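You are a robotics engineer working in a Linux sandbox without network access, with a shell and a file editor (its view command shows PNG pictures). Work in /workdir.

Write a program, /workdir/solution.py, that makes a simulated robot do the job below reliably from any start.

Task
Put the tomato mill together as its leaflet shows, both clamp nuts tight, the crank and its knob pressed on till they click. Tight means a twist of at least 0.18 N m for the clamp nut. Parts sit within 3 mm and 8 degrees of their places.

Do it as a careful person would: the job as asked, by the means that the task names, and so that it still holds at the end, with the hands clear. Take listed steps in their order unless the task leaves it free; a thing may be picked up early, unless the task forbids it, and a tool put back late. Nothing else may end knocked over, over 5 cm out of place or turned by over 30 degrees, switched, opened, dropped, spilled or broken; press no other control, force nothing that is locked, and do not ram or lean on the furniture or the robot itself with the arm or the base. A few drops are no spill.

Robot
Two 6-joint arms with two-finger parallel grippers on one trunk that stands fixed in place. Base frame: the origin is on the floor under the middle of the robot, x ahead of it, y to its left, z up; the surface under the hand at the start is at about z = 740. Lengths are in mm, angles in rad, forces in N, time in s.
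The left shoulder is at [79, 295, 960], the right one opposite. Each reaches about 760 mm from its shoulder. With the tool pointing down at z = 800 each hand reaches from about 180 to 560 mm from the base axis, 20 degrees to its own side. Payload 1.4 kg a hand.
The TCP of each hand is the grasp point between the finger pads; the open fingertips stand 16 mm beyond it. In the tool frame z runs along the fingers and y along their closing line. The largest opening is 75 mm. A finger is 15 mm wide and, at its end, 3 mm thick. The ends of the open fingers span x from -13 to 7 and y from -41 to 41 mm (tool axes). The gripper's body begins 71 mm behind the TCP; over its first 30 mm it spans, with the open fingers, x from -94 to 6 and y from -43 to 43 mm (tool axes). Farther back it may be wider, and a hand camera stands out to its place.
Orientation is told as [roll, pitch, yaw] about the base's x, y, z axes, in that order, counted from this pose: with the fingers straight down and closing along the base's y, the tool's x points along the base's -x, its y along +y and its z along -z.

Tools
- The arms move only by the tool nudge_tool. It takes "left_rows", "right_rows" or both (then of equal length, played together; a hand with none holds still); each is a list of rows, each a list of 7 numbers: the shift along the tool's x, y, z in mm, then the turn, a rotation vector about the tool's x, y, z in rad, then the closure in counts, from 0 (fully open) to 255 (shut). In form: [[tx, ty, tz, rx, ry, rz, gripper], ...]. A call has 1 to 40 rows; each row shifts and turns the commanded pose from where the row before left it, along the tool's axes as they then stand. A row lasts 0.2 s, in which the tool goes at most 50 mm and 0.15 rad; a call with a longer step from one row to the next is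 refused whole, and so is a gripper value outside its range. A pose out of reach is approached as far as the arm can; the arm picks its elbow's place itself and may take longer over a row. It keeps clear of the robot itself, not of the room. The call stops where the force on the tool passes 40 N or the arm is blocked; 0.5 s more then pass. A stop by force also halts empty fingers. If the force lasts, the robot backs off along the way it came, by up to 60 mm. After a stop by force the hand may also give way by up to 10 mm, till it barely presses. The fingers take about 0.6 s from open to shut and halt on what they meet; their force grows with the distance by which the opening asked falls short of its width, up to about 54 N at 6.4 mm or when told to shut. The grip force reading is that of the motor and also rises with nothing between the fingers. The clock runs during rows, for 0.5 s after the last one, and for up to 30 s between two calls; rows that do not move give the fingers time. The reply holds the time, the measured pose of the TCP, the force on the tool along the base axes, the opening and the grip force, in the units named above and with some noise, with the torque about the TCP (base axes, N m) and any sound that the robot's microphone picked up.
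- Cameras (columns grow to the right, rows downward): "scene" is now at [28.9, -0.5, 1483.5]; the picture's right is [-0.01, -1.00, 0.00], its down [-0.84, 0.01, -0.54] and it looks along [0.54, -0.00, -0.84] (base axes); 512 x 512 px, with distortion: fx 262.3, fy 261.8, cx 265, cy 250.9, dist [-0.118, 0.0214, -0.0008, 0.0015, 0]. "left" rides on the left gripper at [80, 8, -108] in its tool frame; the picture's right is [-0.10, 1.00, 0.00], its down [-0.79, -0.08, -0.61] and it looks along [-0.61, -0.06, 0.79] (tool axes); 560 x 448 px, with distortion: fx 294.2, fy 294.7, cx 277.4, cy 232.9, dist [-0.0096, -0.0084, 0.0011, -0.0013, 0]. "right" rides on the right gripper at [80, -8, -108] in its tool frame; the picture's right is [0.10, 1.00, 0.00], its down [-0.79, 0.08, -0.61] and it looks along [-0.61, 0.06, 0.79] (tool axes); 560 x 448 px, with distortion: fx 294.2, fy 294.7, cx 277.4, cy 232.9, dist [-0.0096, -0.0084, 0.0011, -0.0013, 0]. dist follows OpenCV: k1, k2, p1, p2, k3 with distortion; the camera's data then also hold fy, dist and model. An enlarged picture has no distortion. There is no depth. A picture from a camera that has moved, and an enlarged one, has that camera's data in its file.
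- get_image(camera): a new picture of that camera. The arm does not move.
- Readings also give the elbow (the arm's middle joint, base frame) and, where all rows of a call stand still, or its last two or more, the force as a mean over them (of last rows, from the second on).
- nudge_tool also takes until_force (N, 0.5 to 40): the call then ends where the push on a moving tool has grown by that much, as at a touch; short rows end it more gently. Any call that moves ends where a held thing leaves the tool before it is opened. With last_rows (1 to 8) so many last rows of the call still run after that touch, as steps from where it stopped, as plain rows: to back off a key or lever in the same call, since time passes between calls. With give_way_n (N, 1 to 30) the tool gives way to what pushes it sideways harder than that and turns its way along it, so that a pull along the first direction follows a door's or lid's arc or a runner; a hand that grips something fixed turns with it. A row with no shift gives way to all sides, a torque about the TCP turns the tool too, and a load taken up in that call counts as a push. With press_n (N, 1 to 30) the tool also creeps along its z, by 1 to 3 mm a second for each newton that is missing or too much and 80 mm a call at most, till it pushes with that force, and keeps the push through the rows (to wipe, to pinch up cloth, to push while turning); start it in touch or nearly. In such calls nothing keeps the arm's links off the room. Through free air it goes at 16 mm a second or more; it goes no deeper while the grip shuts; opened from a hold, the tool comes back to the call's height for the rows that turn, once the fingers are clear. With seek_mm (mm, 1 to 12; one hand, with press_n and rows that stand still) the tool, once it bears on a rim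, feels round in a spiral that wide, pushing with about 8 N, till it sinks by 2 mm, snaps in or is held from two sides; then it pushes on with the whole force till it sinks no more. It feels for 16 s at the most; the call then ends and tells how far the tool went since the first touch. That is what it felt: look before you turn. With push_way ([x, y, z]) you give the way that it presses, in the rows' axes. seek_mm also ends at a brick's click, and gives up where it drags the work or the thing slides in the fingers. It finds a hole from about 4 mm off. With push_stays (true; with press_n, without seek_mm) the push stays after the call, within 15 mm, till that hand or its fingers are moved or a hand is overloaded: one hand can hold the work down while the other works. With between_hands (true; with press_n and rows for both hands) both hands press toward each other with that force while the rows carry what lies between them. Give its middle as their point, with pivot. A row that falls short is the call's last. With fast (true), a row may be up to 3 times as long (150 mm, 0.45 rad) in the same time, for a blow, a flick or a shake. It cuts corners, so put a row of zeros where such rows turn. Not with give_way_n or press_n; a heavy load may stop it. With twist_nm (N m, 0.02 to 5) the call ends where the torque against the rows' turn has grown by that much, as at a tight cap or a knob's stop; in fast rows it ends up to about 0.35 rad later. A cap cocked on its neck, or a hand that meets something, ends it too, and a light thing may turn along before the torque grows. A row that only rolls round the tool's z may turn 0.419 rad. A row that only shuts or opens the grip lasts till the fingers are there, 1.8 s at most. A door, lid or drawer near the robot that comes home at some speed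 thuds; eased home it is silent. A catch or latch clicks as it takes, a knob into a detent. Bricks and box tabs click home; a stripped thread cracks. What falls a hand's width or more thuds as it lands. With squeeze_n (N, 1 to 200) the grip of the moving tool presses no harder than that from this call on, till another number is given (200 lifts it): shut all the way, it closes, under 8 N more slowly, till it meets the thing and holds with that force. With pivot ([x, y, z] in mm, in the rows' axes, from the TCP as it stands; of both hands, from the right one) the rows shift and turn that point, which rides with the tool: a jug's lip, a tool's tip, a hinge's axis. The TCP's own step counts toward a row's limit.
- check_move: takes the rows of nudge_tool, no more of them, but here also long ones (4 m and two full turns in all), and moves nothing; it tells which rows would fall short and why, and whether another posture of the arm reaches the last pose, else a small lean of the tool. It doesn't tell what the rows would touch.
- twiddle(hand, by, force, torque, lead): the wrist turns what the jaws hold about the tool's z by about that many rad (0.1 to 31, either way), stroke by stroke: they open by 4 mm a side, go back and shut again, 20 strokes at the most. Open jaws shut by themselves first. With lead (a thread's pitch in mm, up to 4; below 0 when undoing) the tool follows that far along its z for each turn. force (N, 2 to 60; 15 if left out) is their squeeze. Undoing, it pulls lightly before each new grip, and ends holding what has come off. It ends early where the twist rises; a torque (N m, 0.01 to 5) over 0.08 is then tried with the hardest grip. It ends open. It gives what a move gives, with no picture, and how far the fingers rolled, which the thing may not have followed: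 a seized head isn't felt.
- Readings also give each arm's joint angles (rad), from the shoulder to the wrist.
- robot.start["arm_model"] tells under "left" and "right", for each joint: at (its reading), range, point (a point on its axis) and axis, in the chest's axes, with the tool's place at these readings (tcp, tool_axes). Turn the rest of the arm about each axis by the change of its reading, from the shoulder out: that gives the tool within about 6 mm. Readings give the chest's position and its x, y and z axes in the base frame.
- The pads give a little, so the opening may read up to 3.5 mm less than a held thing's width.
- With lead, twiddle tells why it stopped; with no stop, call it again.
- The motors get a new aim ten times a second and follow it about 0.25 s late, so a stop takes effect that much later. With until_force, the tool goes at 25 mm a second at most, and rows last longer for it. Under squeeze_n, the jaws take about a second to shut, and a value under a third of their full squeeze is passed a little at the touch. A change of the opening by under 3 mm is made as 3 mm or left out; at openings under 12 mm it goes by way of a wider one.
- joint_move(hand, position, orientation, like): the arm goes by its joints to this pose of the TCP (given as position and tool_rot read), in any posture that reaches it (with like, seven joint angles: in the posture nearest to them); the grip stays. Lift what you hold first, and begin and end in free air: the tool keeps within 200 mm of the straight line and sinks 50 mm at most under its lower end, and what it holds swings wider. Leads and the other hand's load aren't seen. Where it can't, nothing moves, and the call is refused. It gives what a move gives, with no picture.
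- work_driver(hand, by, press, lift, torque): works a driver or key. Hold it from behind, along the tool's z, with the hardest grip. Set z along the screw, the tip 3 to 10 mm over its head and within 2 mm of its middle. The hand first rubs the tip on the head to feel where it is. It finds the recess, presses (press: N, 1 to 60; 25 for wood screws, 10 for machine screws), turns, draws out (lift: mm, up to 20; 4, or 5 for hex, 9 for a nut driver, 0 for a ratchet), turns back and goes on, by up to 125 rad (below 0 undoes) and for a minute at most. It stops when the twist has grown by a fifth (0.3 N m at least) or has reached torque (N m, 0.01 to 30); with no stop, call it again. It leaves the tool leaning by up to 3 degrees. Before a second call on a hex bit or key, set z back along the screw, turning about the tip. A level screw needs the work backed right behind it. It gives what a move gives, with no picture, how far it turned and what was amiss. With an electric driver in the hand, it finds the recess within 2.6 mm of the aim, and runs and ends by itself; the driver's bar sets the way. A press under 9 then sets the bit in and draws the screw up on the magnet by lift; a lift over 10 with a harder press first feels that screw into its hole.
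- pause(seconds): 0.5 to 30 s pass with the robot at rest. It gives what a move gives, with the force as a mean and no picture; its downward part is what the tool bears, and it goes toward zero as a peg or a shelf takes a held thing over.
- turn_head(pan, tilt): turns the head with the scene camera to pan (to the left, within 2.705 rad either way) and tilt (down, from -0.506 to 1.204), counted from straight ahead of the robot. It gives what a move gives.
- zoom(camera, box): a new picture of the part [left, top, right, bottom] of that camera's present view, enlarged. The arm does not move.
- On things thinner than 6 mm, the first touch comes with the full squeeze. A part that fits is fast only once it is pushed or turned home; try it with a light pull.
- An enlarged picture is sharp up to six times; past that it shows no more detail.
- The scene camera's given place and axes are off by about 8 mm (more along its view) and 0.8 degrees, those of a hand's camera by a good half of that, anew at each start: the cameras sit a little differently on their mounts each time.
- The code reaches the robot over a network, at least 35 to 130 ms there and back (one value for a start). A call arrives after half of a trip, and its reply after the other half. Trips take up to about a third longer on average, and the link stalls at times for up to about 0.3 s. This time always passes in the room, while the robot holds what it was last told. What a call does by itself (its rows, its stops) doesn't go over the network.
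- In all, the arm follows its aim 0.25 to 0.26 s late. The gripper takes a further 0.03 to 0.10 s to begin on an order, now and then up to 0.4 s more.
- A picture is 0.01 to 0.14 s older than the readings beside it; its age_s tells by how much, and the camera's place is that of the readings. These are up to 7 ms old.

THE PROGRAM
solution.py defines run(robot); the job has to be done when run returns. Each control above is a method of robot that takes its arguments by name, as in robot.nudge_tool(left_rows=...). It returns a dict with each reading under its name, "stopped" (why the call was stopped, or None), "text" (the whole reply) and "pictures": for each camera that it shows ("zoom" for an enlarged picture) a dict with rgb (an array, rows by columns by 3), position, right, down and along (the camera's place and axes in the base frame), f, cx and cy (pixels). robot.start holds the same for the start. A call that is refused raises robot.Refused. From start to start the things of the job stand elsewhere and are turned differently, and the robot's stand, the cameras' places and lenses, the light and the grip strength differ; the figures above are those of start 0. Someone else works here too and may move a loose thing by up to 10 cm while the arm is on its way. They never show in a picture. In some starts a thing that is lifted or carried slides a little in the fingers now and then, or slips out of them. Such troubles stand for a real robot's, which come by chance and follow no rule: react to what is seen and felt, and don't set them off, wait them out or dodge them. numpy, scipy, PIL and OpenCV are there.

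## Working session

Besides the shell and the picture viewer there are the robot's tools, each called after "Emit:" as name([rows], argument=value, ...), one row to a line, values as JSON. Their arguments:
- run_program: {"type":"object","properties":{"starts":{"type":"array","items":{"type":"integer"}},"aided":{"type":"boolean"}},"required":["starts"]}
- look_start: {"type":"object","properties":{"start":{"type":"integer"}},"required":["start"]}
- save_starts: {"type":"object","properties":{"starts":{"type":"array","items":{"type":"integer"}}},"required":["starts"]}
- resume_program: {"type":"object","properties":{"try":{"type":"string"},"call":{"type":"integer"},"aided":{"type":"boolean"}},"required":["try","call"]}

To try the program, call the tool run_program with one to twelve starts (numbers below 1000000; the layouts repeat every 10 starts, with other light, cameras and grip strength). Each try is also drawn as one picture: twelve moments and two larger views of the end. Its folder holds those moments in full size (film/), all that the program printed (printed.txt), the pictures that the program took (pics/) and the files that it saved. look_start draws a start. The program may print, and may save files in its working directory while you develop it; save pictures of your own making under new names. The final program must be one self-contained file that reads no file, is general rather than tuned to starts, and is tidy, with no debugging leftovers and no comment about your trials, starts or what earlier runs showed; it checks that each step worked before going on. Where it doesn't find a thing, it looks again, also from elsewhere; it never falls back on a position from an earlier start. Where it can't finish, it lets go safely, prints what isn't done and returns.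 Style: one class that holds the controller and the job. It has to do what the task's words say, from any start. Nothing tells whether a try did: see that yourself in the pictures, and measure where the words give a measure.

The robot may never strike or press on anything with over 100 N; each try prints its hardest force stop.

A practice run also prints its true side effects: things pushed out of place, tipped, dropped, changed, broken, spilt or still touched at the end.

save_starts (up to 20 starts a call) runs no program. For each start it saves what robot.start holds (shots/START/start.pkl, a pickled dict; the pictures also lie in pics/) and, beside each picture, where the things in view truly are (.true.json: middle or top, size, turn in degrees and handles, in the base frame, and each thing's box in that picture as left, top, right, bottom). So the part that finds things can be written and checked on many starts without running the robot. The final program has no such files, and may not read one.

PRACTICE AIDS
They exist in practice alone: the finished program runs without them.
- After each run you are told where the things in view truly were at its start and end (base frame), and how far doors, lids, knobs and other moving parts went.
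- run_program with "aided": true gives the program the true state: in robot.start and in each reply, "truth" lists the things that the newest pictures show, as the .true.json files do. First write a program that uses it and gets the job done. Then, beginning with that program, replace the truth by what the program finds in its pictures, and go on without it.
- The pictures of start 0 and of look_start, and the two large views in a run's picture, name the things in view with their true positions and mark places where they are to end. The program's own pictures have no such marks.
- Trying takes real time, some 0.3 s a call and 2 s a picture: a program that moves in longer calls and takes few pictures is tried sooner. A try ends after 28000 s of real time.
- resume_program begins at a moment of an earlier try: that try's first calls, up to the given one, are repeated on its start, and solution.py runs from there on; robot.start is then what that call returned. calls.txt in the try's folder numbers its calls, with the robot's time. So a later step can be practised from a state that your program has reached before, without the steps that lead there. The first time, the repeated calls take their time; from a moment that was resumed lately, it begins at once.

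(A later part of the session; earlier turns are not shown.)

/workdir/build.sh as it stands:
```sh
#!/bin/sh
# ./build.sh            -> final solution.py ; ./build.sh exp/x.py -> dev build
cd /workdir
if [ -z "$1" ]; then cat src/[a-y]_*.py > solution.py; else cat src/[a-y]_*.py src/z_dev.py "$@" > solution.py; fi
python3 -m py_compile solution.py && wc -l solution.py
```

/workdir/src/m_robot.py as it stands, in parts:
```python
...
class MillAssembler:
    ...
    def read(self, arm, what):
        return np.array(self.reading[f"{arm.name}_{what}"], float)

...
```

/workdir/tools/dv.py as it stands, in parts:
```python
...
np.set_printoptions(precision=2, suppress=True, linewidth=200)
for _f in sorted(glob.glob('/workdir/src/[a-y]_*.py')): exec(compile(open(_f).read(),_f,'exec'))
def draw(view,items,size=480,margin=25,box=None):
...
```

```bash
cd /workdir && cat src/c_parts.py src/d_finding.py src/e_calibration.py
```

```text
# ---------------------------------------------------------------- the mill's parts and the fingers

STUD = 97.0     # from the bowl's axis to each stud
CRANK_ARM = 56.0


def knurl(radius):
    return lambda angle: radius - np.clip(1 - (wrapped(angle, 45 * DEG) / (12 * DEG)) ** 2, 0, 1)


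def blade(start):
    low, high = (np.array([np.cos(a * DEG), np.sin(a * DEG), 0]) for a in (start, start + 140))
    return shape([ring(46, 2, start=start, sweep=140, rise=18),
                  path([12 * low + 2 * UP, 45 * low + 2 * UP]), path([12 * high + 20 * UP, 45 * high + 20 * UP])])


def tab(side):
    corners = [(side * 88, -13, 112), (side * 110, -13, 112), (side * 110, 13, 112), (side * 88, 13, 112)]
    return shape([path(corners), ring(2.2, 130, side * STUD)], [(side * STUD, 3, 113, 128)],
                 solids=[tube(3, 112, 129, side * STUD)])


def fingers(width, tool):
    """The fingers and their slide as a cover: something that hides edges."""
    solids = [slab(-10, 94, 50, 62, 66)]
    for z in range(-16, 64, 8):
        back, thick = 8 + 0.85 * (z + 24), np.interp(z + 8, (-16, 12, 40, 64), (3.5, 8.5, 20.5, 33))
        solids.append((z, z + 8, lambda u, v, back=back, thick=thick:
                       (u > -8) & (u < back) & (np.abs(np.abs(v) - (width + thick) / 2 - 0.5) < thick / 2)))
    return shape(solids=solids), tool @ pose_of(axes=FINGERS_DOWN)


def finger_edges(width):
    edges = []
    for side in (-1, 1):
        for corners, spacing in (([(6.5, 2.07, 15), (6.5, 6.9, -12), (6.5, 18.6, -40)], 2.0),
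                                 ([(6.5, 0.6, 14.45), (6.5, 1.6, 14.45)], 0.17),
                                 ([(5, 0, 16), (-6.2, 0, 16), (-36, 0, -24)], 2.0)):
            edges.append(path([(x, side * (width / 2 + out), z) for x, out, z in corners], spacing))
    return shape(edges)


def kind(core, rest, **facts):
    """core is that part of the shape which looks the same however the thing is turned.

    period: the turn in degrees after which it looks the same again.  bulk: upright cylinders (x, y, radius, top)
    that enclose it.  width, grip: its width in the fingers, and the height of their tips above its foot.
    tilt: how far the tool may lean while fitting it.  seat: the height of its foot in the finished mill.
    entry: how far above its seat it first meets what takes it.
    """
    facts["bulk"] = np.array(facts["bulk"], float)
    return SimpleNamespace(core=core, form=joined(core, rest), height=facts["bulk"][:, 3].max(), **facts)


KINDS = {
    "bowl": kind(
        shape([ring(86.5, 110), ring(44.3, 40)], solids=[tube(86.5, 109, 110, bore=84)] + [
            tube(r + 6, z, z, bore=r) for z in range(46, 100, 4) for r in [51 + (z - 45) * 0.52]]),
        joined(tab(-1), tab(1)),
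        period=180, width=26, grip=104, tilt=40,
        bulk=[(x, y, 10, top) for r, top in ((79, 110), (66, 85)) for x, y in ring(r, 0, count=30)[:, :2]]
        + [(x, 0, radius, top) for x in (-STUD, STUD) for radius, top in ((18, 112), (4, 130))]
        + [(0, y, 13, 112) for y in range(100, 181, 16)]),
    "disc": kind(
        shape([ring(50, 3), ring(4.3, 23)], [(0, 6, 4, 21)], solids=[tube(6, 3, 21.3), tube(50, 0, 2.8)]), shape(),
        period=0, width=12, grip=9, tilt=20, seat=40, entry=8, bulk=[(0, 0, 50, 3), (0, 0, 6, 23)]),
    "paddle": kind(
        shape([ring(3.2, 97)], [(0, 5, 29, 84), (0, 11, 12, 24), (0, 4.6, 85, 95)],
              solids=[tube(5, 24, 94), tube(11, 0, 24)]),
        joined(blade(0), blade(180)),
        period=180, width=10, grip=64, tilt=45, seat=43, entry=20, bulk=[(0, 0, 46, 22), (0, 0, 6, 97)]),
    "bar": kind(
        shape([ring(8.5, 5)]),
        shape([rectangle(-110, 110, 14, 5, 4.0), ring(4, 5, -STUD), ring(4, 5, STUD)],
              solids=[(0, 5, lambda u, v: (np.abs(u) < 110) & (np.abs(v) < 13.9) & (np.hypot(u, v) > 8.6)
                       & (np.hypot(np.abs(u) - STUD, v) > 4.1))]),
        period=180, width=28, grip=-5, tilt=45, seat=112, entry=28,
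        bulk=[(x, 0, 17, 5) for x in range(-96, 97, 16)]),
    "bush": kind(
        shape([ring(12, 17), ring(5.5, 17), ring(12, 7), ring(7.8, 0)], [(0, 12, 7, 17)],
              solids=[tube(12, 7, 17, bore=5.5), tube(7.8, 0, 7, bore=5.5)]), shape(),
        period=0, width=24, grip=8.5, tilt=20, seat=110, entry=30, bulk=[(0, 0, 12, 17)]),
    "nut": kind(
        shape([ring(13.1, 15), ring(3.3, 15), ring(13.6, 0.5)], [(0, 13.8, 1, 14)], solids=[tube(13.4, 0, 15)]),
        shape(), period=0, width=27.5, grip=3, tilt=0, seat=117, entry=13, bulk=[(0, 0, 14, 15)]),
    "crank": kind(
        shape([ring(9.7, 14), ring(10, 0.5)], [(0, 10, 4, 13)], solids=[tube(10, 0, 13.9)]),
        shape([hexagon(5.2, 14), path([(10, -7, 4), (66.5, -7, 4), (66.5, 7, 4), (10, 7, 4)]), ring(3, 27, CRANK_ARM)],
              [(CRANK_ARM, 4, 5, 26)], solids=[slab(0, 66.5, 7, 0, 4), tube(4, 4, 26, CRANK_ARM)]),
        period=360, width=20, grip=5.5, tilt=15, seat=127, entry=13,
        bulk=[(0, 0, 10, 14), (CRANK_ARM, 0, 4, 27)] + [(x, 0, 9, 4) for x in range(16, 61, 11)]),
    "knob": kind(
        shape([ring(11, 0.3)], [(0, 11, 1, 20)],
              [[(11, 20), (14, 26), (14, 34), (13.5, 36.3), (12.2, 38.2), (10.3, 39.5), (8, 40)]],
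              [tube(11, 0, 20), tube(13.2, 25, 35)]), shape(),
        period=0, width=28, grip=19, tilt=15, seat=131, entry=23, bulk=[(0, 0, 14, 40)]),
}


# ---------------------------------------------------------------- finding the parts

BAR_REST = 12.0     # the bar lies on two wooden blocks


def candidates(view, form, height, area, count):
    """The places within the area (x0, x1, y0, y1) where an outline meets the most edges."""
    x0, x1, y0, y1 = area
    places, scores = [], []
    for x in np.arange(x0 + 45, x1 + 45, 90):
        for y in np.arange(y0 + 45, y1 + 45, 90):
            shifts, score = match_grid(view, form, upright((x, y, height)), 45, 1.5)
            places.append(shifts + (x, y))
            scores.append(score)
    places, scores = np.vstack(places), np.concatenate(scores)
    for _ in range(count):
        place = places[scores.argmax()]
        scores[np.abs(places - place).max(1) < 8] = -np.inf
        yield upright(np.r_[place, height])


def colour_at(view, pose, points):
    return np.median(sample(view.rgb, project(view, apply(pose, points[:, :3]))), 0)


def colours_fit(view, name, pose):
    """Tells the small round parts from each other and from the food on the white board."""
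    if name not in ("nut", "knob", "bush"):
        return True
    top, middle = (colour_at(view, pose, ring(radius, KINDS[name].height)) for radius in (8.5, 1))
    if (redness(top) > 0.11) == (name == "bush") or (middle[0] < 0.65 * top[0]) == (name == "knob"):
        return False
    if "table" not in view.cache:
        view.cache["table"] = np.median(view.rgb[view.clear > 0.5][::7])
    return name != "knob" or colour_at(view, pose, ring(26, 0)).mean() < 1.5 * view.cache["table"]


def turns_of(name):
    part = KINDS[name]
    return np.arange(0, max(part.period, 1), {"bar": 1, "bowl": 1.5, "crank": 2}.get(name, 5)) * DEG


def find(view, name, area, height=TABLE):
    """Likely poses of a part that stands at this height within the area, as (score, pose), the best first."""
    part, found = KINDS[name], []
    for pose in candidates(view, part.core, height, area, 4 if name in ("bowl", "disc") else 25):
        if colours_fit(view, name, pose):
            pose, _ = best_match(view, part.form, pose, 2.5, turns_of(name))
            pose = refine(view, part.form, pose, [2, 2, 0, 0, 0, 3 * DEG * bool(part.period)], slack=1.5).pose
            found.append((best_match(view, part.form, pose, 0)[1], pose))
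    return sorted(found, key=lambda entry: -entry[0])


def with_handle_left(view, pose):
    """The bowl's pose, turned so that its y axis points along the red handle."""
    handle = path([(0, 115, 108), (0, 180, 108)])
    return max((pose, pose @ upright((0, 0, 0), np.pi)), key=lambda p: redness(colour_at(view, p, handle)))


# ---------------------------------------------------------------- calibration on the table's grain

MAP_CORNER = np.array([190.0, -470.0])
MAP_POINTS = np.dstack([np.mgrid[:570, :900].transpose(1, 2, 0) + MAP_CORNER, np.full((570, 900), TABLE)])
HEAD_SPREAD = np.r_[[10] * 3, [0.8 * DEG] * 3]
PLAY_SPREAD = np.r_[[0.5] * 3, [0.12 * DEG] * 3]     # what one picture's pose may differ from the arm's model


def table_grain(view, covers=()):
    """The fine pattern of the bare table as seen from above, a pixel to the mm, and where it is known."""
    smooth = blurred(view.rgb, 1.5)
    grey = np.log(smooth.mean(2) + 5)
    tint = (smooth[..., 0] - smooth[..., 2]) / (smooth.sum(2) + 10)
    slope = np.hypot(cv2.Sobel(grey, -1, 1, 0), cv2.Sobel(grey, -1, 0, 1)) / 8
    pixels = project(view, MAP_POINTS)
    coarse = MAP_POINTS[3::6, 3::6]
    free = (view.pose[2, 3] - TABLE > 0.5 * np.linalg.norm(coarse - view.pose[:3, 3], axis=2)).ravel()
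    for cover, pose in covers:
        free &= ~hidden(cover.solids, apply(inverse(pose), coarse.reshape(-1, 3)), apply(inverse(pose), view.pose[:3, 3]))
    even = cv2.erode(((slope < 0.02) * view.clear).astype(np.float32), np.ones((7, 7)), borderValue=0)
    known = (sample(even, pixels) > 0.99) & np.kron(free.reshape(coarse.shape[:2]), np.ones((6, 6), bool))
    middle = known & (np.abs(MAP_POINTS[..., 1]) < 260) & (MAP_POINTS[..., 0] > 230)
    grey, tint = sample(grey, pixels), sample(blurred(tint, 1.5), pixels)
    if middle.any():
        known &= (np.abs(tint - np.median(tint[middle])) < 0.04) & (np.abs(grey - np.median(grey[middle]) + 0.15) < 0.55)
    known = cv2.erode(known.astype(np.float32), np.ones((3, 3)))

    def mean_around(image, sigma):
        return blurred(image * known, sigma) / (blurred(known, sigma) + 1e-3)

    grain = sample(blurred(np.log(view.rgb.mean(2) + 5), 0.7), pixels)
    grain -= grain.max()
    grain = mean_around(grain, 1.3) - mean_around(grain, 5)
    return np.clip(grain - mean_around(grain, 5), -0.03, 0.03) * known, known


def grain_matches(seen, chart, reach):
    """Patches of one view of the grain that are found again in the chart: their places in both."""
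    half = 20
    size = 2 * half + 1
    usable = np.minimum(cv2.blur(seen[1], (size, size)), cv2.blur(chart[1], (size, size))) > 0.7
    margin, pairs = half + reach, []
    for i in range(margin, usable.shape[0] - margin, 16):
        for j in range(margin, usable.shape[1] - margin, 16):
            if usable[i, j]:
                score = cv2.matchTemplate(chart[0][i - margin:i + margin + 1, j - margin:j + margin + 1],
                                          seen[0][i - half:i + half + 1, j - half:j + half + 1], cv2.TM_CCOEFF_NORMED)
                a, b = np.unravel_index(score.argmax(), score.shape)
                if score[a, b] > 0.4 and min(a, b) > 0 and max(a, b) < 2 * reach:
                    fine = [(s[2] - s[0]) / (4 * s[1] - 2 * s[0] - 2 * s[2] + 1e-9)
                            for s in (score[a - 1:a + 2, b], score[a, b - 1:b + 2])]
                    pairs.append([MAP_POINTS[i, j], MAP_POINTS[i + a - reach, j + b - reach] + np.r_[fine, 0]])
    pairs = np.array(pairs).reshape(-1, 2, 3)
    if len(pairs) >= 12:
        warp, agree = cv2.findHomography(pairs[:, 0, :2], pairs[:, 1, :2], cv2.RANSAC, 1.5, maxIters=5000)
        if warp is not None and agree.sum() >= 12:
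            pairs = pairs[agree.ravel() > 0][::int(agree.sum() / 50) + 1]
            pairs[:, 1, :2] = cv2.perspectiveTransform(pairs[None, :, 0, :2], warp)[0]
            return pairs
    return pairs[:0]


def on_table(view, pixels, pivot):
    """Where pixels meet the table, and how that changes as the camera is displaced about the pivot."""
    points = on_level(view, pixels, TABLE)
    rays = points - view.pose[:3, 3]
    along_table = np.concatenate([np.tile(np.eye(2), (len(rays), 1, 1)), -rays[:, :2, None] / rays[:, 2:, None]], 2)
    turned = np.cross((points - pivot)[:, None], along_table)
    return points[:, :2].ravel(), np.concatenate([along_table, turned], 2).reshape(-1, 6)


def lens_at(view, pose):
    return SimpleNamespace(focal=view.focal, centre=view.centre, distortion=view.distortion, pose=pose)


def adjust(head, arms, sightings):
    """Corrects the head camera and the arms so that all cameras see the table's grain in the same places.

    A sighting holds the pixels of the same spots in a hand's picture and in the head's.
    """
    size = len(ARM_SPREAD)
    spread = np.r_[HEAD_SPREAD, np.tile(ARM_SPREAD, len(arms))]
    state = np.concatenate([head.errors] + [arm.errors for arm in arms])
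    for width in (30, 10, 3, 1, 0.6, 0.6):
        information, pull, plays = np.diag(spread ** -2), -state / spread ** 2, []
        above = lens_at(head.first_view, displaced(head.given, state[:6]))
        for sighting in sightings:
            arm = arms[sighting.hand]
            columns = np.r_[:6, 6 + size * sighting.hand:6 + size * (sighting.hand + 1)]
            tool, by_errors = true_forward(arm.chain, state[columns[6:]], sighting.angles)
            tool = displaced(tool, sighting.play)
            near, by_tool = on_table(lens_at(sighting.lens, tool @ arm.mount), sighting.pixels, tool[:3, 3])
            far, by_head = on_table(above, sighting.head_pixels, above.pose[:3, 3])
            miss = far - near
            weight = 1 / (1 + (miss / width) ** 2) / 0.7 ** 2
            jacobian = np.hstack([by_tool, -by_head, by_tool @ by_errors])
            block, push = jacobian.T @ (jacobian * weight[:, None]), jacobian.T @ (weight * miss)
            own = np.linalg.inv(block[:6, :6] + np.diag(PLAY_SPREAD ** -2))
            alone, coupling = own @ (push[:6] - sighting.play / PLAY_SPREAD ** 2), own @ block[:6, 6:]
            information[np.ix_(columns, columns)] += block[6:, 6:] - block[6:, :6] @ coupling
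            pull[columns] += push[6:] - block[6:, :6] @ alone
            plays.append((sighting, alone, coupling, columns))
            sighting.miss = float(np.median(np.abs(miss)))
        change = np.linalg.solve(information, pull)
        state = state + change
        for sighting, alone, coupling, columns in plays:
            sighting.play = sighting.play + alone - coupling @ change[columns]
    head.errors = state[:6]
    for k, arm in enumerate(arms):
        arm.errors = state[6 + size * k:6 + size * (k + 1)]


def true_mount(views, given_mount, width):
    """Where a hand's camera truly sits on the tool, from where its views show the open fingers."""
    form, steps = finger_edges(width), []
    for view in views:
        view = SimpleNamespace(**{**vars(view), "pose": given_mount, "cache": {}})
        pose, _ = max((best_match(view, form, pose_of((0, 0, z)), 14) for z in range(-12, 13, 3)), key=lambda m: m[1])
        for _ in range(2):
            pose = refine(view, form, pose_of(pose[:3, 3]), [4] * 3 + [0.5 * DEG] * 3, slack=1.5).pose
        steps.append(step_between(np.eye(4), pose))
    return inverse(displaced(np.eye(4), np.median(steps, 0))) @ given_mount
```

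```bash
cd /workdir && cat src/f_planning.py src/m_robot.py src/n_seeing.py
```

```text
# ---------------------------------------------------------------- reach and room

LEAST_ELBOW = 0.78      # a straighter arm doesn't follow its readings
GAPE = 22.0             # how much wider than a part the fingers come down over it


def hand_spheres(width):
    """Spheres (x, y, z, radius) in the tool's frame that enclose fingers, gripper and camera."""
    spheres = [(87, 0, -117, 28), (55, 0, -118, 14), (25, 0, -118, 14), (-44, 0, -125, 38), (-44, 0, -160, 38)]
    spheres += [(x, y, -82, 19) for x in (-10, -33, -56, -79) for y in (-30, 0, 30)]
    for z, back, radius in ((13, -6, 3), (5, -12, 4), (-5, -20, 5), (-20, -30, 7), (-38, -42, 10), (-56, -56, 14)):
        spheres += [(x, side * (width / 2 + radius * 0.8), z, radius)
                    for x in np.linspace(7 - radius, back, 4) for side in (-1, 1)]
    return np.array(spheres, float)


def part_spheres(part, hold):
    """Spheres round the underside of a part that has this pose in the tool's frame."""
    points = np.vstack([ring(radius - 3, 3, count=12)[:, :3] + (x, y, 0) for x, y, radius, _ in part.bulk])
    return np.c_[apply(hold, points), np.full(len(points), 3.0)]


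def bulk_at(part, pose):
    """The part's enclosing cylinders in the world."""
    return np.c_[apply(pose, part.bulk[:, :3] * (1, 1, 0))[:, :2], part.bulk[:, 2], part.bulk[:, 3] + pose[2, 3]]


def clearance(tools, spheres, obstacles):
    """For each of a stack of tool poses, the least gap between the spheres and the obstacles."""
    gaps = []
    for tool in tools:
        centres = apply(tool, spheres[:, :3])
        aside = np.linalg.norm(centres[:, None, :2] - obstacles[:, :2], axis=2) - obstacles[:, 2]
        above = centres[:, 2:] - obstacles[:, 3]
        gap = np.where((aside > 0) & (above > 0), np.hypot(aside, above), np.maximum(aside, above)).min(1)
        gap = np.minimum(gap, np.maximum(centres[:, 0] - 160, centres[:, 2] - 900))     # the robot's own plate
        gap[0] = min(gap[0], centres[0, 2] - TABLE - 15)                                # the camera over the table
        gaps.append((gap - spheres[:, 3]).min())
    return np.array(gaps)


def level_gap(bulk, obstacles):
    """The least gap between two sets of cylinders as seen from above."""
    return (np.linalg.norm(bulk[:, None, :2] - obstacles[:, :2], axis=2) - bulk[:, 2:3] - obstacles[:, 2]).min()


def joint_room(arm, tools):
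    """For a stack of true tool poses, how far (rad) the nearest joint is from its limit."""
    shoulder = pose_of(arm.chain.points[0])
    plain = shoulder @ inverse(displaced(shoulder, arm.errors[12:])) @ tools @ pose_of(-arm.errors[6:9])
    angles = rough_joints(arm.chain, plain)
    low, high = arm.chain.limits.T + np.abs(arm.errors[:6]) * [[1], [-1]] + [[0.06], [-0.06]]
    low[2] = LEAST_ELBOW
    return np.minimum(angles - low, high - angles).min(-1)


def grasp_at(part, place, yaw, tilt):
    """The tool's pose for gripping a part whose foot is at this place."""
    axes, ahead = tool_axes(yaw, tilt), 5 * np.clip(tilt / (25 * DEG), -1, 1)
    tip = place + UP * (part.grip + (6.5 - abs(ahead)) * abs(np.sin(tilt)))
    return pose_of(tip - axes @ (ahead, 0, 16), axes)


def raised(tools, height):
    return tools + np.outer([0, 0, height, 0], [0, 0, 0, 1])


def grasp_costs(arm, tools, rise, spheres, obstacles):
    """How awkward each of these grasps is, coming down on it from `rise` above; infinite if it can't be."""
    room = np.minimum(joint_room(arm, tools), joint_room(arm, raised(tools, rise)))
    costs, able = np.full(len(tools), np.inf), np.flatnonzero(room > 0)
    gaps = clearance(tools[able], spheres, obstacles)
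    roll = rough_joints(arm.chain, tools[able])[:, 5]
    costs[able] = np.where(gaps > 5, 4 * roll ** 2 + 30 * np.maximum(0.2 - room[able], 0) + np.maximum(20 - gaps, 0), np.inf)
    return costs


def drawn_in(arm, tool):
    """The pose itself, or the nearest one toward the shoulder that the arm can take."""
    inward = unit((arm.chain.points[0] - tool[:3, 3]) * (1, 1, 0))
    for k in range(25):
        pose = displaced(tool, np.r_[3 * k * inward, k * DEG * np.cross(UP, inward)])
        if joint_room(arm, pose) > 0:
            break
    return pose


def joint_route(chain, stations, pace=34.0):
    """Postures, one a row, that lead through these ones with the joints turning evenly."""
    route = []
    for start, end in zip(stations, stations[1:]):
        poses = [forward(chain, posture)[0] for posture in np.linspace(start, end, 7)]
        steps = np.array([step_between(a, b) for a, b in zip(poses, poses[1:])])
        longest = max(np.linalg.norm(steps[:, :3], axis=1).max(), 280 * np.linalg.norm(steps[:, 3:], axis=1).max())
        route += list(np.linspace(start, end, int(6 * longest / pace) + 2)[1:])
    return route


# ---------------------------------------------------------------- the robot and its job

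WORK_PLACE = upright((400, 0, TABLE), -90 * DEG)    # here each hand reaches one stud from straight above
SEARCH_AREA = (225, 720, -470, 380)
BRIGHT_ENOUGH = {"bowl": 0.3, "disc": 0.48, "paddle": 0.42, "bar": 0.5, "bush": 0.65, "nut": 0.62, "crank": 0.5, "knob": 0.5}


class MillAssembler:
    """The controller of both arms, and the job.  A step that has failed raises RuntimeError."""

    def __init__(self, robot):
        self.robot = robot
        self.reading = robot.start
        self.head = SimpleNamespace(errors=np.zeros(6), first_view=None, given=None, bare=None)
        self.sightings = []
        self.things = {name: SimpleNamespace(name=name, kind=name.split()[0], part=KINDS[name.split()[0]],
                                             pose=None, in_bowl=None, hold=None)
                       for name in ("bowl", "disc", "paddle", "bar", "bush", "nut 1", "nut 2", "crank", "knob")}
        self.bowl = self.things["bowl"]
        self.blocks = np.zeros((0, 4))
        chest = pose_of(self.reading["chest position"], nearest_rotation(np.array(self.reading["chest axes"]).T))
        self.arms = []
        for name, side in zip(HANDS, (1, -1)):
            arm = SimpleNamespace(name=name, side=side, errors=np.zeros(len(ARM_SPREAD)), closure=0, held=None,
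                                  parked=False, chain=make_chain(self.reading["arm_model"][name], chest))
            arm.aim = self.read_pose(arm)
            arm.mount = arm.given_mount = inverse(arm.aim) @ camera_pose(self.reading["pictures"][name])
            self.arms.append(arm)

    # ------------------------------------------------------------ readings

    def read(self, arm, what):
        return np.array(self.reading[f"{arm.name}_{what}"], float)

    def read_pose(self, arm):
        roll, pitch, yaw = self.read(arm, "tool_rot")
        axes = rotation([0, 0, yaw]) @ rotation([0, pitch, 0]) @ rotation([roll, 0, 0]) @ FINGERS_DOWN
        return pose_of(self.read(arm, "position"), axes)

    def angles(self, arm, read_pose=None):
        """The joint angles, taken from the pose as read, which is steadier than their own readings."""
        rough = self.read(arm, "joint angles")[JOINTS]
        fine = solve_joints(arm.chain, self.read_pose(arm) if read_pose is None else read_pose, rough)
        return rough if fine is None else fine

    def tool(self, arm, read_pose=None):
        """Where the tool truly is."""
        return true_forward(arm.chain, arm.errors, self.angles(arm, read_pose))[0]

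    def width(self, arm):
        return float(self.read(arm, "gripper_width"))

    # ------------------------------------------------------------ moving

    def posture(self, arm, tool):
        angles = solve_joints(arm.chain, tool, errors=arm.errors)
        if angles is None:
            raise RuntimeError(f"the {arm.name} hand can't reach {tool[:3, 3].round()}")
        return angles

    def send(self, arm, postures, **options):
        """Aims the joints at these postures, one a row.  Tells whether all rows were played."""
        arm.parked = False
        for first in range(0, len(postures), 40):
            rows, aim = [], arm.aim
            for posture in postures[first:first + 40]:
                pose = forward(arm.chain, posture)[0]
                step, aim = inverse(aim) @ pose, pose
                rows.append(np.r_[step[:3, 3], rotation_vector(step[:3, :3])].round(6).tolist() + [arm.closure])
            self.reading = self.robot.nudge_tool(**{f"{arm.name}_rows": rows}, **options)
            arm.aim = self.read_pose(arm) if self.reading["stopped"] else aim
            if self.reading["stopped"]:
                return False
        return True

    def set_fingers(self, arm, width, **options):
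        arm.closure = int(round(255 * np.clip(1 - width / 75, 0, 1)))
        self.reading = self.robot.nudge_tool(**{f"{arm.name}_rows": [[0] * 6 + [arm.closure]]}, **options)

    def glide(self, arm, goal, pace=12.0, gain=1.0, **options):
        """Moves the aim in a straight line by as much as the tool is off the goal."""
        aim, step = self.tool(arm, arm.aim), gain * step_between(self.tool(arm), goal)
        count = int(max(np.linalg.norm(step[:3]), 150 * np.linalg.norm(step[3:])) / pace) + 1
        return self.send(arm, [self.posture(arm, displaced(aim, step * (k + 1) / count)) for k in range(count)], **options)

    def settle(self, arm, goal, within=0.7, tries=5):
        """Works off what the joints' friction has left of the way to the goal."""
        for _ in range(tries):
            miss = step_between(self.tool(arm), goal)
            if np.linalg.norm(miss[:3]) < within:
                break
            self.glide(arm, goal, gain=min(0.9, 4 / np.linalg.norm(miss[:3])))

    def obstacles(self, *without):
        """Cylinders round all that stands on the table, but for the things named."""
        return np.vstack([self.blocks, [(0, 0, 1, 0)]] + [
            bulk_at(thing.part, thing.pose) for thing in self.things.values()
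            if thing.pose is not None and thing.hold is None and thing.name not in without])

    def travel(self, arm, goal):
        """Takes the hand to the goal through free air, over whatever stands in the way."""
        start = self.tool(arm, arm.aim)
        spheres, obstacles = hand_spheres(self.width(arm)), self.obstacles()
        if arm.held:
            spheres = np.vstack([spheres, part_spheres(arm.held.part, arm.held.hold)])
        wanted = min(22.0, *(clearance([start, goal], spheres, obstacles) - 2))
        for height in (0, 850, 890, 930, 970, 1010):
            over = [drawn_in(arm, raised(end, height - end[2, 3])) for end in (start, goal) if end[2, 3] < height]
            route = joint_route(arm.chain, [self.posture(arm, pose) for pose in [start, *over, goal]])
            tools = [true_forward(arm.chain, arm.errors, posture)[0] for posture in route]
            if clearance(tools, spheres, obstacles).min() >= wanted:
                break
        before = route[-2] if len(route) > 1 else self.angles(arm, arm.aim)
        route[-1:] = [before + share * (route[-1] - before) for share in (0.65, 0.92, 1.0)]
        if not self.send(arm, route):
            raise RuntimeError(f"the {arm.name} hand was stopped on its way: {self.reading['stopped']}")

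    def park(self, arm):
        """Takes the hand aside, out of the other's way and out of the head's view."""
        if not arm.parked:
            self.travel(arm, pose_of((250, 450 * arm.side, 1000), tool_axes(30 * DEG * arm.side)))
            arm.parked = True

    def other(self, arm):
        return self.arms[arm is self.arms[0]]

    # ------------------------------------------------------------ seeing

    def picture(self, camera, box=None):
        if box is None:
            return self.robot.get_image(camera=camera)["pictures"][camera]
        return self.robot.zoom(camera=camera, box=box)["pictures"]["zoom"]

    def look(self, arm, box=None):
        """A view from a hand's camera; it also tells the tool's pose and the fingers that are in the way."""
        picture = self.picture(arm.name, box)
        angles = self.angles(arm, camera_pose(picture) @ inverse(arm.given_mount))
        tool = true_forward(arm.chain, arm.errors, angles)[0]
        view = make_view(picture, tool @ arm.mount)
        view.angles, view.tool, view.fingers = angles, tool, [fingers(self.width(arm), tool)]
        if arm.held:
            arm.held.pose = tool @ arm.held.hold
        return view

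    def close_up(self, arm, points):
        """An enlarged view of these points from a hand's camera."""
        return self.look(arm, box_around(lens_at(arm.lens, self.tool(arm) @ arm.mount), points, arm.lens.clear.shape))

    def covers(self, view, thing):
        """All that may hide some of the thing in this view."""
        return view.fingers + [(other.part.form, other.pose) for other in self.things.values()
                               if other is not thing and other.pose is not None]

    def overview(self):
        """The whole table as the head sees it, put together from enlargements."""
        for arm in self.arms:
            self.park(arm)
        picture = self.picture("scene")
        if self.head.given is None:
            self.head.given = camera_pose(picture)
        lens, views = make_view(picture, displaced(self.head.given, self.head.errors)), []
        for x in (350, 620):
            for y in (290, 0, -290):
                corners = [(x + dx, y + dy, TABLE) for dx in (-150, 150) for dy in (-165, 165)]
                views.append(make_view(self.picture("scene", box_around(lens, corners, lens.clear.shape)), lens.pose))
        view = mosaic(views)
        view.fingers = []
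        return view

    def survey(self):
        """Finds the bowl and all loose parts anew.  One that isn't seen has no pose afterwards."""
        view = self.overview()
        if self.head.first_view is None:
            self.head.first_view = view
        self.head.bare = cv2.distanceTransform(table_grain(view)[1].astype(np.uint8), cv2.DIST_L2, 3)
        loose = [thing for thing in self.things.values() if thing.in_bowl is None and thing.hold is None]
        found = []
        for name in sorted({thing.kind for thing in loose}):
            found += [(score, name, pose) for score, pose in find(view, name, SEARCH_AREA, TABLE + BAR_REST * (name == "bar"))
                      if score > BRIGHT_ENOUGH[name]]
        for thing in loose:
            thing.pose = None
        for _, name, pose in sorted(found, key=lambda entry: -entry[0]):
            taken = any(np.linalg.norm(thing.pose[:2, 3] - pose[:2, 3]) < 23 for thing in loose if thing.pose is not None)
            waiting = [thing for thing in loose if thing.kind == name and thing.pose is None]
            if waiting and not taken:
                waiting[0].pose = pose
        if self.bowl.pose is None:
            raise RuntimeError("the bowl isn't to be seen")
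        self.place_bowl(with_handle_left(view, self.bowl.pose))
        bar = self.things["bar"]
        if bar.pose is not None and bar.in_bowl is None and bar.hold is None:
            self.blocks = np.c_[apply(bar.pose, [(-50, 0, 0), (50, 0, 0)])[:, :2], [(21, TABLE + BAR_REST)] * 2]

    def place_bowl(self, pose):
        """Notes where the bowl stands, and with it all that is fitted to it."""
        self.bowl.pose = pose
        for thing in self.things.values():
            if thing.in_bowl is not None:
                thing.pose = pose @ thing.in_bowl

    def learn(self, arm, view, reaches=(8,)):
        """Refines the arm's model from where a view of its camera shows the table's grain."""
        head, play, sighting = self.head, np.zeros(6), None
        for reach in reaches:
            head.first_view.pose = displaced(head.given, head.errors)
            view.pose = displaced(view.tool, play) @ arm.mount
            pairs = grain_matches(table_grain(view, view.fingers), table_grain(head.first_view), reach)
            if len(pairs):
                sighting = SimpleNamespace(
                    hand=HANDS.index(arm.name), angles=view.angles, play=play, lens=lens_at(view, None),
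                    pixels=project(view, pairs[:, 0]), head_pixels=project(head.first_view, pairs[:, 1]))
                adjust(head, self.arms, self.sightings + [sighting])
                play = sighting.play
            view.tool = true_forward(arm.chain, arm.errors, view.angles)[0]
            view.pose, view.fingers = view.tool @ arm.mount, [fingers(self.width(arm), view.tool)]
        if sighting:
            self.sightings.append(sighting)
        return sighting is not None

    def calibrate(self, arm):
        """Learns where the hand and its camera truly are, by looking at the table from several poses."""
        self.park(self.other(arm))
        views = []
        for x, y, z, yaw, tilt in ((330, 230, 940, -20, 0), (330, 130, 940, -100, 5), (380, 70, 935, -40, 0),
                                   (360, 60, 940, 30, 5), (380, 130, 945, -45, 30), (480, 180, 945, -35, 15)):
            self.travel(arm, pose_of((x, y * arm.side, z), tool_axes(yaw * arm.side * DEG, tilt * DEG)))
            views.append(self.look(arm))
        arm.lens = views[0]
        arm.mount = true_mount(views, arm.given_mount, self.width(arm))
        learnt = 0
        for view in views:
            view.tool = true_forward(arm.chain, arm.errors, view.angles)[0]
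            view.fingers = [fingers(self.width(arm), view.tool)]
            learnt += self.learn(arm, view, (50, 6))
        if learnt < 4:
            raise RuntimeError(f"the {arm.name} hand's camera doesn't make out the table")

    def spot(self, view, thing, reach, turn=0.0, form=None):
        """Where a thing stands, within reach (mm) and turn (degrees) of where it is expected, and how well it shows."""
        form, covers = form or thing.part.form, self.covers(view, thing)
        turn *= bool(thing.part.period)
        pose, _ = best_match(view, form, thing.pose, reach, np.arange(-turn, turn + 1, 1.5) * DEG, covers)
        return refine(view, form, pose, [2, 2, 0, 0, 0, 2 * DEG * bool(turn)], covers)

    def track_bowl(self, view, reach=12.0):
        fit = self.spot(view, self.bowl, reach, 1.5 * round(reach / 3))
        if fit.share < 0.35:
            raise RuntimeError("the bowl isn't where it was")
        self.place_bowl(fit.pose)

    def check_hold(self, arm, view):
        """Measures how the held part sits in the fingers."""
        thing = arm.held
        local = SimpleNamespace(**{**vars(view), "pose": arm.mount})
        covers = [fingers(self.width(arm), np.eye(4))]
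        pose, _ = max((best_match(local, thing.part.form, raised(thing.hold, z), 4, covers=covers) for z in (0, -2, 2, 4, 6)),
                      key=lambda match: match[1])
        fit = refine(local, thing.part.form, pose, [2, 1, 2, 0.7 * DEG, 3 * DEG, 3 * DEG * bool(thing.part.period)], covers)
        if fit.share < 0.35:
            raise RuntimeError(f"the {thing.kind} doesn't sit in the fingers as it should")
        thing.hold, thing.pose = fit.pose, view.tool @ fit.pose
```

```bash
cd /workdir && cat src/o_handling.py src/p_job.py src/z_dev.py exp/d2.py; ls runs; ls start0/pics
```

```text
    # ------------------------------------------------------------ choosing grasps

    def grasps(self, arm, thing, pose, tilt, rise, obstacles):
        """A part's grasps all round, at this pose and with this tilt of the tool, and their costs."""
        yaws = yaw_of(pose) + np.arange(0, 360, 180 if thing.kind == "bar" else 10) * DEG
        tools = np.array([grasp_at(thing.part, pose[:3, 3], yaw, tilt * DEG) for yaw in yaws])
        return tools, grasp_costs(arm, tools, rise, hand_spheres(thing.part.width + GAPE), obstacles)

    def plan_carry(self, thing, start, goals, arms, fitting, obstacles=None):
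        """The easiest way to take a part from a pose to one of the goals in one grip, or None."""
        if obstacles is None:
            obstacles = self.obstacles(thing.name)
        rise = thing.part.entry + 38 if fitting else 25
        at_goal = bulk_at(self.bowl.part, WORK_PLACE if thing.kind != "disc" else goals[0] @ upright((0, 0, -40))) if fitting else obstacles
        if fitting and thing.kind != "disc":
            at_goal = obstacles[:0 + len(self.blocks) + 1]
        best = None
        for arm in arms:
            for tilt in range(0, (thing.part.tilt if fitting else 45) + 1, 5):
                if best and 0.4 * tilt > best.cost:
                    break
                picks, pick_costs = self.grasps(arm, thing, start, tilt, thing.part.height - thing.part.grip + 15, obstacles)
                for goal in goals if np.isfinite(pick_costs).any() else ():
                    puts, put_costs = self.grasps(arm, thing, goal, tilt, rise, at_goal)
                    i, j = [(pick_costs + put_costs).argmin()] * 2 if thing.part.period else (pick_costs.argmin(), put_costs.argmin())
                    cost = pick_costs[i] + put_costs[j] + 0.4 * tilt
                    if cost < (best.cost if best else np.inf):
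                        best = SimpleNamespace(arm=arm, cost=cost, pick=picks[i], goal=puts[j] @ inverse(picks[i]) @ start)
        return best

    def plan_detour(self, thing, goals, arms, keep_free):
        """A carry to a free spot of the table from which the part can later be fitted."""
        obstacles = np.vstack([self.obstacles(thing.name), keep_free])
        later = np.vstack([self.obstacles(thing.name, "bowl"), bulk_at(self.bowl.part, self.work_place)])
        spots = []
        for x in range(260, 521, 20):
            for y in range(-380, 381, 20):
                for turn in (0, -40, 40) if thing.part.period else (0,):
                    pose = upright((x, y, TABLE), yaw_of(thing.pose) + turn * DEG)
                    bulk = bulk_at(thing.part, pose)
                    gap = level_gap(bulk, obstacles)
                    if gap > 25 and (sample(self.head.bare, (bulk[:, :2] - MAP_CORNER)[:, ::-1]) > bulk[:, 2] + 8).all():
                        stretch = min(np.linalg.norm(pose[:2, 3] - arm.chain.points[0, :2]) for arm in arms)
                        way = np.linalg.norm(pose[:2, 3] - thing.pose[:2, 3])
                        spots.append((0.2 * way + max(stretch - 370, 0) + 2 * max(65 - gap, 0), pose))
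        plans = []
        for rank, pose in sorted(spots, key=lambda spot: spot[0])[:150]:
            onward = self.plan_carry(thing, pose, goals, arms, True, later)
            plan = onward and self.plan_carry(thing, thing.pose, [pose], self.arms, False)
            if plan:
                plans.append((plan.cost + onward.cost + 0.1 * rank, plan))
            if len(plans) == 6:
                break
        if not plans:
            raise RuntimeError(f"there is no way to bring the {thing.kind} within reach")
        return min(plans, key=lambda entry: entry[0])[1]

    # ------------------------------------------------------------ picking up and putting down

    def pick(self, thing, plan):
        """Grips a part and lifts it.  Gives False if it turns out to stand elsewhere than planned for."""
        arm, part, expected = plan.arm, thing.part, thing.pose
        self.park(self.other(arm))
        self.set_fingers(arm, part.width + GAPE)
        above = raised(plan.pick, part.height - part.grip + 15)
        self.travel(arm, drawn_in(arm, raised(above, 25)))
        view = self.look(arm)
        self.learn(arm, view)
        fit = self.spot(view, thing, 10, 6)
        if fit.share < 0.45:
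            self.survey()
            return False
        thing.pose = fit.pose
        grasp = thing.pose @ inverse(expected) @ plan.pick
        self.glide(arm, raised(grasp, part.height - part.grip + 6))
        self.glide(arm, raised(grasp, 1.5), 8)
        self.settle(arm, grasp)
        self.set_fingers(arm, 0)
        if abs(self.width(arm) - part.width + 1) > 3.5:
            self.set_fingers(arm, part.width + GAPE)
            self.glide(arm, above)
            raise RuntimeError(f"the fingers missed the {thing.kind}")
        thing.hold = inverse(self.tool(arm)) @ thing.pose
        thing.hold[1, 3] = 0
        arm.held = thing
        self.glide(arm, raised(self.tool(arm), 25), 8)
        return True

    def put_down(self, arm, goal):
        thing = arm.held
        self.travel(arm, raised(goal @ inverse(thing.hold), 22))
        self.check_hold(arm, self.close_up(arm, self.extent(thing, self.tool(arm) @ thing.hold)))
        tool = goal @ inverse(thing.hold)
        self.glide(arm, raised(tool, 3), 8)
        self.glide(arm, raised(tool, -3), 3)
        self.let_go(arm)
        thing.pose = upright(np.r_[thing.pose[:2, 3], TABLE], yaw_of(thing.pose))

    def let_go(self, arm):
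        """Eases off, opens the fingers and draws them up clear of the part."""
        thing, tool = arm.held, self.tool(arm)
        self.send(arm, [self.angles(arm)])
        self.set_fingers(arm, thing.part.width + 14)
        thing.pose, thing.hold, arm.held = tool @ thing.hold, None, None
        self.glide(arm, raised(tool, thing.part.height - thing.part.grip + 15))

    @staticmethod
    def extent(thing, pose):
        """Points that frame a part with a little to spare."""
        return apply(pose, np.vstack([ring(radius + 5, z, count=8)[:, :3] + (x, y, 0)
                                      for x, y, radius, top in thing.part.bulk for z in (-4, top + 3)]))

    # ------------------------------------------------------------ bringing the bowl within reach

    def bowl_track(self):
        """The poses through which the bowl slides to the work place."""
        step = step_between(self.bowl.pose, WORK_PLACE)
        count = int(max(np.linalg.norm(step[:3]) / 7, abs(step[5]) / 0.05)) + 2
        return np.array([displaced(self.bowl.pose, step * share) for share in np.linspace(0, 1, count)])

    def pull_bowl(self):
        """Takes the bowl by a tab and slides it to the work place."""
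        spheres, obstacles, options = hand_spheres(50), self.obstacles("bowl"), []
        for arm in self.arms:
            for side in (-1, 1):
                for tilt in range(10, 46, 5):
                    grasp = grasp_at(self.bowl.part, np.array([side * 107.0, 0, 0]), (side + 1) * np.pi / 2, tilt * DEG)
                    cost = grasp_costs(arm, self.bowl_track()[::-3] @ grasp, 45, spheres, obstacles).max()
                    options.append((cost + 0.2 * tilt, arm, grasp))
        cost, arm, grasp = min(options, key=lambda option: option[0])
        if not np.isfinite(cost):
            raise RuntimeError("neither hand can pull the bowl nearer")
        self.park(self.other(arm))
        self.set_fingers(arm, 50)
        self.travel(arm, raised(self.bowl.pose @ grasp, 45))
        self.track_bowl(self.look(arm))
        self.glide(arm, self.bowl.pose @ grasp)
        self.settle(arm, self.bowl.pose @ grasp, 1.2)
        self.set_fingers(arm, 0)
        if abs(self.width(arm) - self.bowl.part.width) < 4:
            self.send(arm, [self.posture(arm, tool) for tool in raised(self.bowl_track() @ grasp, 8)])
            self.send(arm, [self.posture(arm, raised(self.tool(arm), TABLE + grasp[2, 3] - self.tool(arm)[2, 3]))] * 2)
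            pose = self.tool(arm) @ inverse(grasp)
            self.place_bowl(upright(np.r_[pose[:2, 3], TABLE], yaw_of(pose)))
        self.set_fingers(arm, 50)
        self.glide(arm, raised(self.tool(arm), 50))
        self.track_bowl(self.look(arm), 25)

    # ------------------------------------------------------------ the job

    def get_ready(self):
        self.reading = self.robot.turn_head(pan=0.0, tilt=1.05)
        self.survey()
        for arm in self.arms:
            self.calibrate(arm)
        self.survey()

    def seats(self, thing):
        """The poses that will do for a part in the mill, and the hands that may fit it."""
        bowl, arms = self.work_place, self.arms
        if thing.kind == "nut":
            nuts = sorted((self.things["nut 1"], self.things["nut 2"]), key=lambda nut: -nut.pose[1, 3])
            arm = arms[nuts[1] is thing]
            return [bowl @ upright((-STUD * arm.side, 0, thing.part.seat))], [arm]
        if thing.kind == "knob":
            return [bowl @ upright((0, -CRANK_ARM, thing.part.seat))], arms
        turns = {"bar": (0, 180), "paddle": (-90, 90), "crank": (-90,)}.get(thing.kind, (0,))
        return [bowl @ upright((0, 0, thing.part.seat), turn * DEG) for turn in turns], arms

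    def make_room(self):
        """Sets aside whatever lies in the bowl's way or would be out of the fingers' reach beside it."""
        self.work_place = WORK_PLACE
        for _ in range(12):
            lane = np.array([(*pose[:2, 3], 100, 0) for pose in self.bowl_track()] + [(*WORK_PLACE[:2, 3], 115, 0)])
            lane = np.vstack([lane, bulk_at(self.bowl.part, WORK_PLACE) + (0, 0, 20, 0)])
            in_way = [thing for thing in self.things.values() if thing is not self.bowl and thing.pose is not None
                      and level_gap(bulk_at(thing.part, thing.pose), lane) < 5]
            if not in_way:
                return
            thing = min(in_way, key=lambda thing: thing.pose[0, 3])
            plan = self.plan_detour(thing, *self.seats(thing), lane)
            if self.pick(thing, plan):
                self.put_down(plan.arm, plan.goal)

import pickle, time, sys
np.set_printoptions(precision=2, suppress=True, linewidth=220)
class Recorder:
    def __init__(s, robot):
        s.r=robot; s.start=robot.start; s.Refused=robot.Refused; s.f=open('rec.pkl','wb'); s.n=0; s.put('start',{},robot.start)
    def put(s,name,kw,rep):
        rep=dict(rep); rep['pictures']={k:dict(v,rgb=cv2.imencode('.png',np.asarray(v['rgb']),[cv2.IMWRITE_PNG_COMPRESSION,1])[1]) for k,v in rep.get('pictures',{}).items()}
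        pickle.dump((name,kw,rep),s.f); s.f.flush()
    def __getattr__(s,name):
        def call(**kw):
            rep=getattr(s.r,name)(**kw); s.n+=1; s.put(name,kw,rep); s.last=rep; return rep
        return call
D6=np.array([1,1,1,57.3,57.3,57.3])
def fmt(v,p=1): return '['+' '.join('%.*f'%(p,x) for x in np.ravel(v))+']'
def ps(T): return 'None' if T is None else fmt(T[:3,3])+' y%.1f l%.1f'%(yaw_of(T)/DEG,lean_of(T)/DEG)
class Dev(MillAssembler):
    def __init__(s,robot):
        robot=Recorder(robot); super().__init__(robot); Dev.lf=open('log.txt','w'); Dev.ff=open('fits.pkl','wb'); Dev.me=s; Dev.t0=time.time()
    def log(s,*a):
        print('%d t%.0f r%.0f'%(s.robot.n,s.reading['time_s'],time.time()-Dev.t0),*a,file=Dev.lf,flush=True)
    def dump(s,tag):
        for v in [s.head.first_view]+[getattr(a,'lens',None) for a in s.arms]:
            if v is not None: v.cache={}
        pickle.dump({k:v for k,v in vars(s).items() if k not in('robot','reading')},open(f'state_{tag}.pkl','wb')); s.log('STATE',tag,'call',s.robot.n)
    def load(s,run,tag): vars(s).update(pickle.load(open(f'/workdir/runs/{run}/state_{tag}.pkl','rb')))
    def truth(s,*names):
        T=s.robot.get_image(camera='scene').get('truth',[])
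        s.log('TRUTH',*['%s %s y%d t%d z%s;'%(t['name'].split()[-1],fmt(t['centre'][:2],0),t['yaw'],t['tilt'],fmt(t['foot_top_z'],0)) for t in T if t['name'].split()[-1] in (names or KINDS)])
    def state(s,arm,tag=''):
        T=s.tool(arm); A=s.tool(arm,arm.aim); r=s.reading
        extra={k:v for k,v in r.items() if not k.startswith(('left_','right_','chest','head')) and k not in('text','time_s','pictures','truth','arm_model') and v}
        s.log(' ',tag,arm.name[0],ps(T@pose_of(axes=FINGERS_DOWN)),'lag',fmt(step_between(T,A)*D6),'F',fmt(s.read(arm,'ft_force')),'M',fmt(s.read(arm,'moment'),2),'w',s.width(arm),extra or '')
    def send(s,arm,postures,**o):
        r=super().send(arm,postures,**o); s.state(arm,'mv%d'%len(postures)); return r
    def set_fingers(s,arm,w,**o):
        super().set_fingers(arm,w,**o); s.state(arm,'grip')
    def look(s,arm,box=None):
        v=super().look(arm,box); v.call=s.robot.n; return v
    def survey(s,*a,**k):
        super().survey(*a,**k); s.log('SURVEY',*[f'{t.name} {ps(t.pose)};' for t in s.things.values()])
    def learn(s,arm,view,*a):
        r=super().learn(arm,view,*a); x=s.sightings[-1] if r else None
        s.log('  learn',r and (len(x.pixels),round(x.miss,2),fmt(x.play*D6,2))); return r
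    def pick(s,thing,plan):
        s.log('PICK',thing.name,plan.arm.name,ps(thing.pose),'tool',ps(plan.pick@pose_of(axes=FINGERS_DOWN)),'goal',ps(plan.goal),'cost %.1f'%plan.cost); return super().pick(thing,plan)
    def check_hold(s,arm,view,*a,**k):
        h=arm.held.hold; r=super().check_hold(arm,view,*a,**k); s.log('  hold change',fmt(step_between(h,arm.held.hold)*D6,2)); return r
_refine=refine
def refine(view,form,pose,spread,covers=(),slack=1.0):
    r=_refine(view,form,pose,spread,covers,slack)
    name=next((k for k,p in KINDS.items() if p.form is form),None) or getattr(form,'name',None)
    if hasattr(view,'call') and sys._getframe(1).f_code.co_name!='true_mount':
        px=project(view,outline(form,r.pose,view.pose[:3,3],covers)[0])
        pickle.dump(dict(call=view.call,name=name,px=px,pose=r.pose,cam=view.pose,share=r.share,by=sys._getframe(1).f_code.co_name,tool=view.tool,things={t.name:t.pose for t in Dev.me.things.values()}),Dev.ff); Dev.ff.flush()
        Dev.me.log('  fit',name,ps(r.pose),'share %.2f n%d'%(r.share,r.count))
    return r
def run(robot):
    import traceback
    m=Dev(robot)
    try:
        m.get_ready(); m.truth(); m.dump('ready')
        m.make_room(); m.dump('room')
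        m.pull_bowl(); m.truth(); m.work_place=m.bowl.pose; m.dump('pulled')
    except Exception: m.log(traceback.format_exc()); print('EXC')
001_start0
003_start0
004_start0
004_start10
005_start0
006_start10
007_start10
008_start20
008_start21
008_start22
008_start23
008_start24
008_start25
008_start26
008_start27
008_start28
008_start29
009_start20
009_start21
009_start22
009_start23
009_start24
009_start25
009_start27
009_start29
000_left.json
000_left.png
000_right.json
000_right.png
000_scene.json
000_scene.png
```

View /workdir/start0/pics/000_scene.png

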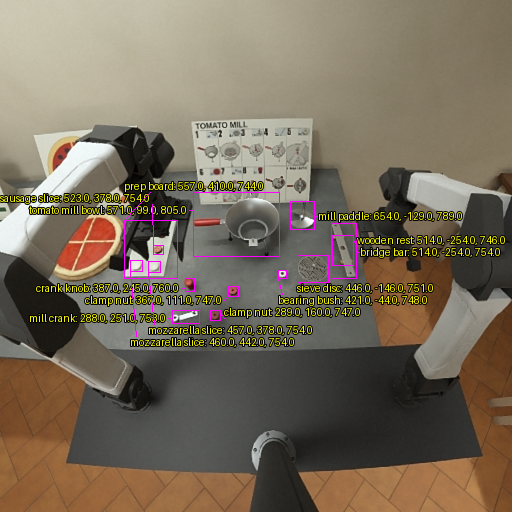

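```bash
cd /workdir && python3 - <<'E'
s=open('tools/dv.py').read()
s=s.replace("for _f in sorted(glob.glob('/workdir/src/[a-y]_*.py')): exec(compile(open(_f).read(),_f,'exec'))",
"_s=''.join(open(_f).read() for _f in sorted(glob.glob('/workdir/src/[a-y]_*.py'))); open('/workdir/tmp/all.py','w').write(_s); exec(compile(_s,'/workdir/tmp/all.py','exec'))")
open('tools/dv.py','w').write(s)
E
(OMP_NUM_THREADS=1 python3 tools/fake.py 0 1 2 3 4 > tmp/f1.txt 2>&1 &  OMP_NUM_THREADS=1 python3 tools/fake.py 5 6 7 8 9 > tmp/f2.txt 2>&1; wait); cat tmp/f1.txt tmp/f2.txt
```

```text
0 5s nut 1 l t15 (367,111)>(260,-159) c6; bush r t0 (421,-44)>(320,-240) c5; disc l t35 (446,-146)>(339,379) c14; |; disc:l15 c7; paddle:r45 c19; bar:r10 c7; bush:r15 c6; nut 1:r0 c2; nut 2:l0 c5; crank:l15 c10; knob:l10 c4
1 5s disc r t0 (353,-139)>(340,-240) c1; knob l t0 (360,104)>(260,140) c0; bush r t0 (405,-15)>(260,-140) c0; |; disc:r15 c7; paddle:r10 c7; bar:r15 c8; bush:l15 c6; nut 1 l t35 (656,172)>(380,319) c15; nut 1:l0 c2; nut 2:l0 c2; crank:l15 c6; knob:r10 c4
2 3s nut 1 r t0 (309,-75)>(280,-179) c0; bush l t5 (378,-44)>(280,160) c2; |; disc:r15 c7; paddle:r25 c10; bar:r10 c7; bush:r15 c6; nut 1:r0 c2; nut 2:l0 c9; crank l t25 (593,147)>(380,340) c13; crank:l15 c8; knob:l10 c4
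3 4s disc l t15 (356,-114)>(340,320) c6; bush l t0 (392,41)>(320,179) c2; nut 1 r t0 (420,-17)>(260,-160) c9; |; disc:l15 c7; paddle:r40 c16; bar:r10 c7; bush:l15 c6; nut 1:r0 c2; nut 2:l0 c2; crank:l15 c9; knob:l10 c4
4 2s nut 2 r t0 (329,-12)>(400,-319) c0; bush l t0 (362,132)>(320,180) c0; |; disc:r15 c7; paddle:r20 c9; bar:r25 c15; bush:l15 c6; nut 1:l0 c6; nut 2:r0 c2; crank:l15 c13; knob:l10 c4
5 2s nut 1 r t30 (426,-23)>(340,-200) c12; |; disc:r15 c7; paddle:r40 c17; bar:r10 c7; bush:l15 c6; nut 1:r0 c2; nut 2:l0 c11; crank:l10 c20; knob:l10 c4
6 3s knob l t0 (361,38)>(360,260) c0; bush r t0 (374,-96)>(260,-140) c3; |; disc:r15 c7; paddle:r20 c8; bar:r10 c8; bush:l15 c6; nut 1:l0 c2; nut 2:l0 c4; crank:l15 c13; knob:l10 c4
7 3s bush l t0 (330,104)>(279,160) c1; disc r t0 (460,-149)>(300,-200) c0; |; disc:r15 c7; paddle:r30 c14; bar:r10 c7; bush:r15 c6; nut 1 l t30 (645,276)>(379,380) c12; nut 1:l0 c2; nut 2:l0 c17; crank:l15 c13; knob:l10 c4
8 3s nut 1 l t0 (349,98)>(340,200) c0; bush l t0 (367,46)>(380,279) c4; nut 2 r t0 (382,-113)>(420,-200) c4; |; disc:r15 c7; paddle:r40 c16; bar:r10 c7; bush:l15 c6; nut 1:l0 c2; nut 2:r0 c2; crank:l15 c18; knob:r10 c4
9 4s disc r t0 (343,-8)>(300,-219) c0; |; disc:r15 c8; paddle:r10 c4; bar:r10 c7; bush:l0 c18; nut 1 l t0 (339,222)>(260,-100) c0; nut 1:r0 c6; nut 2 l t25 (624,254)>(379,300) c11; nut 2:l0 c2; crank:l0 c14; knob r t30 (622,-160)>(420,-220) c12; knob:r10 c4
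```

```bash
cd /workdir && ./build.sh exp/d2.py
```

```text
1339 solution.py
```

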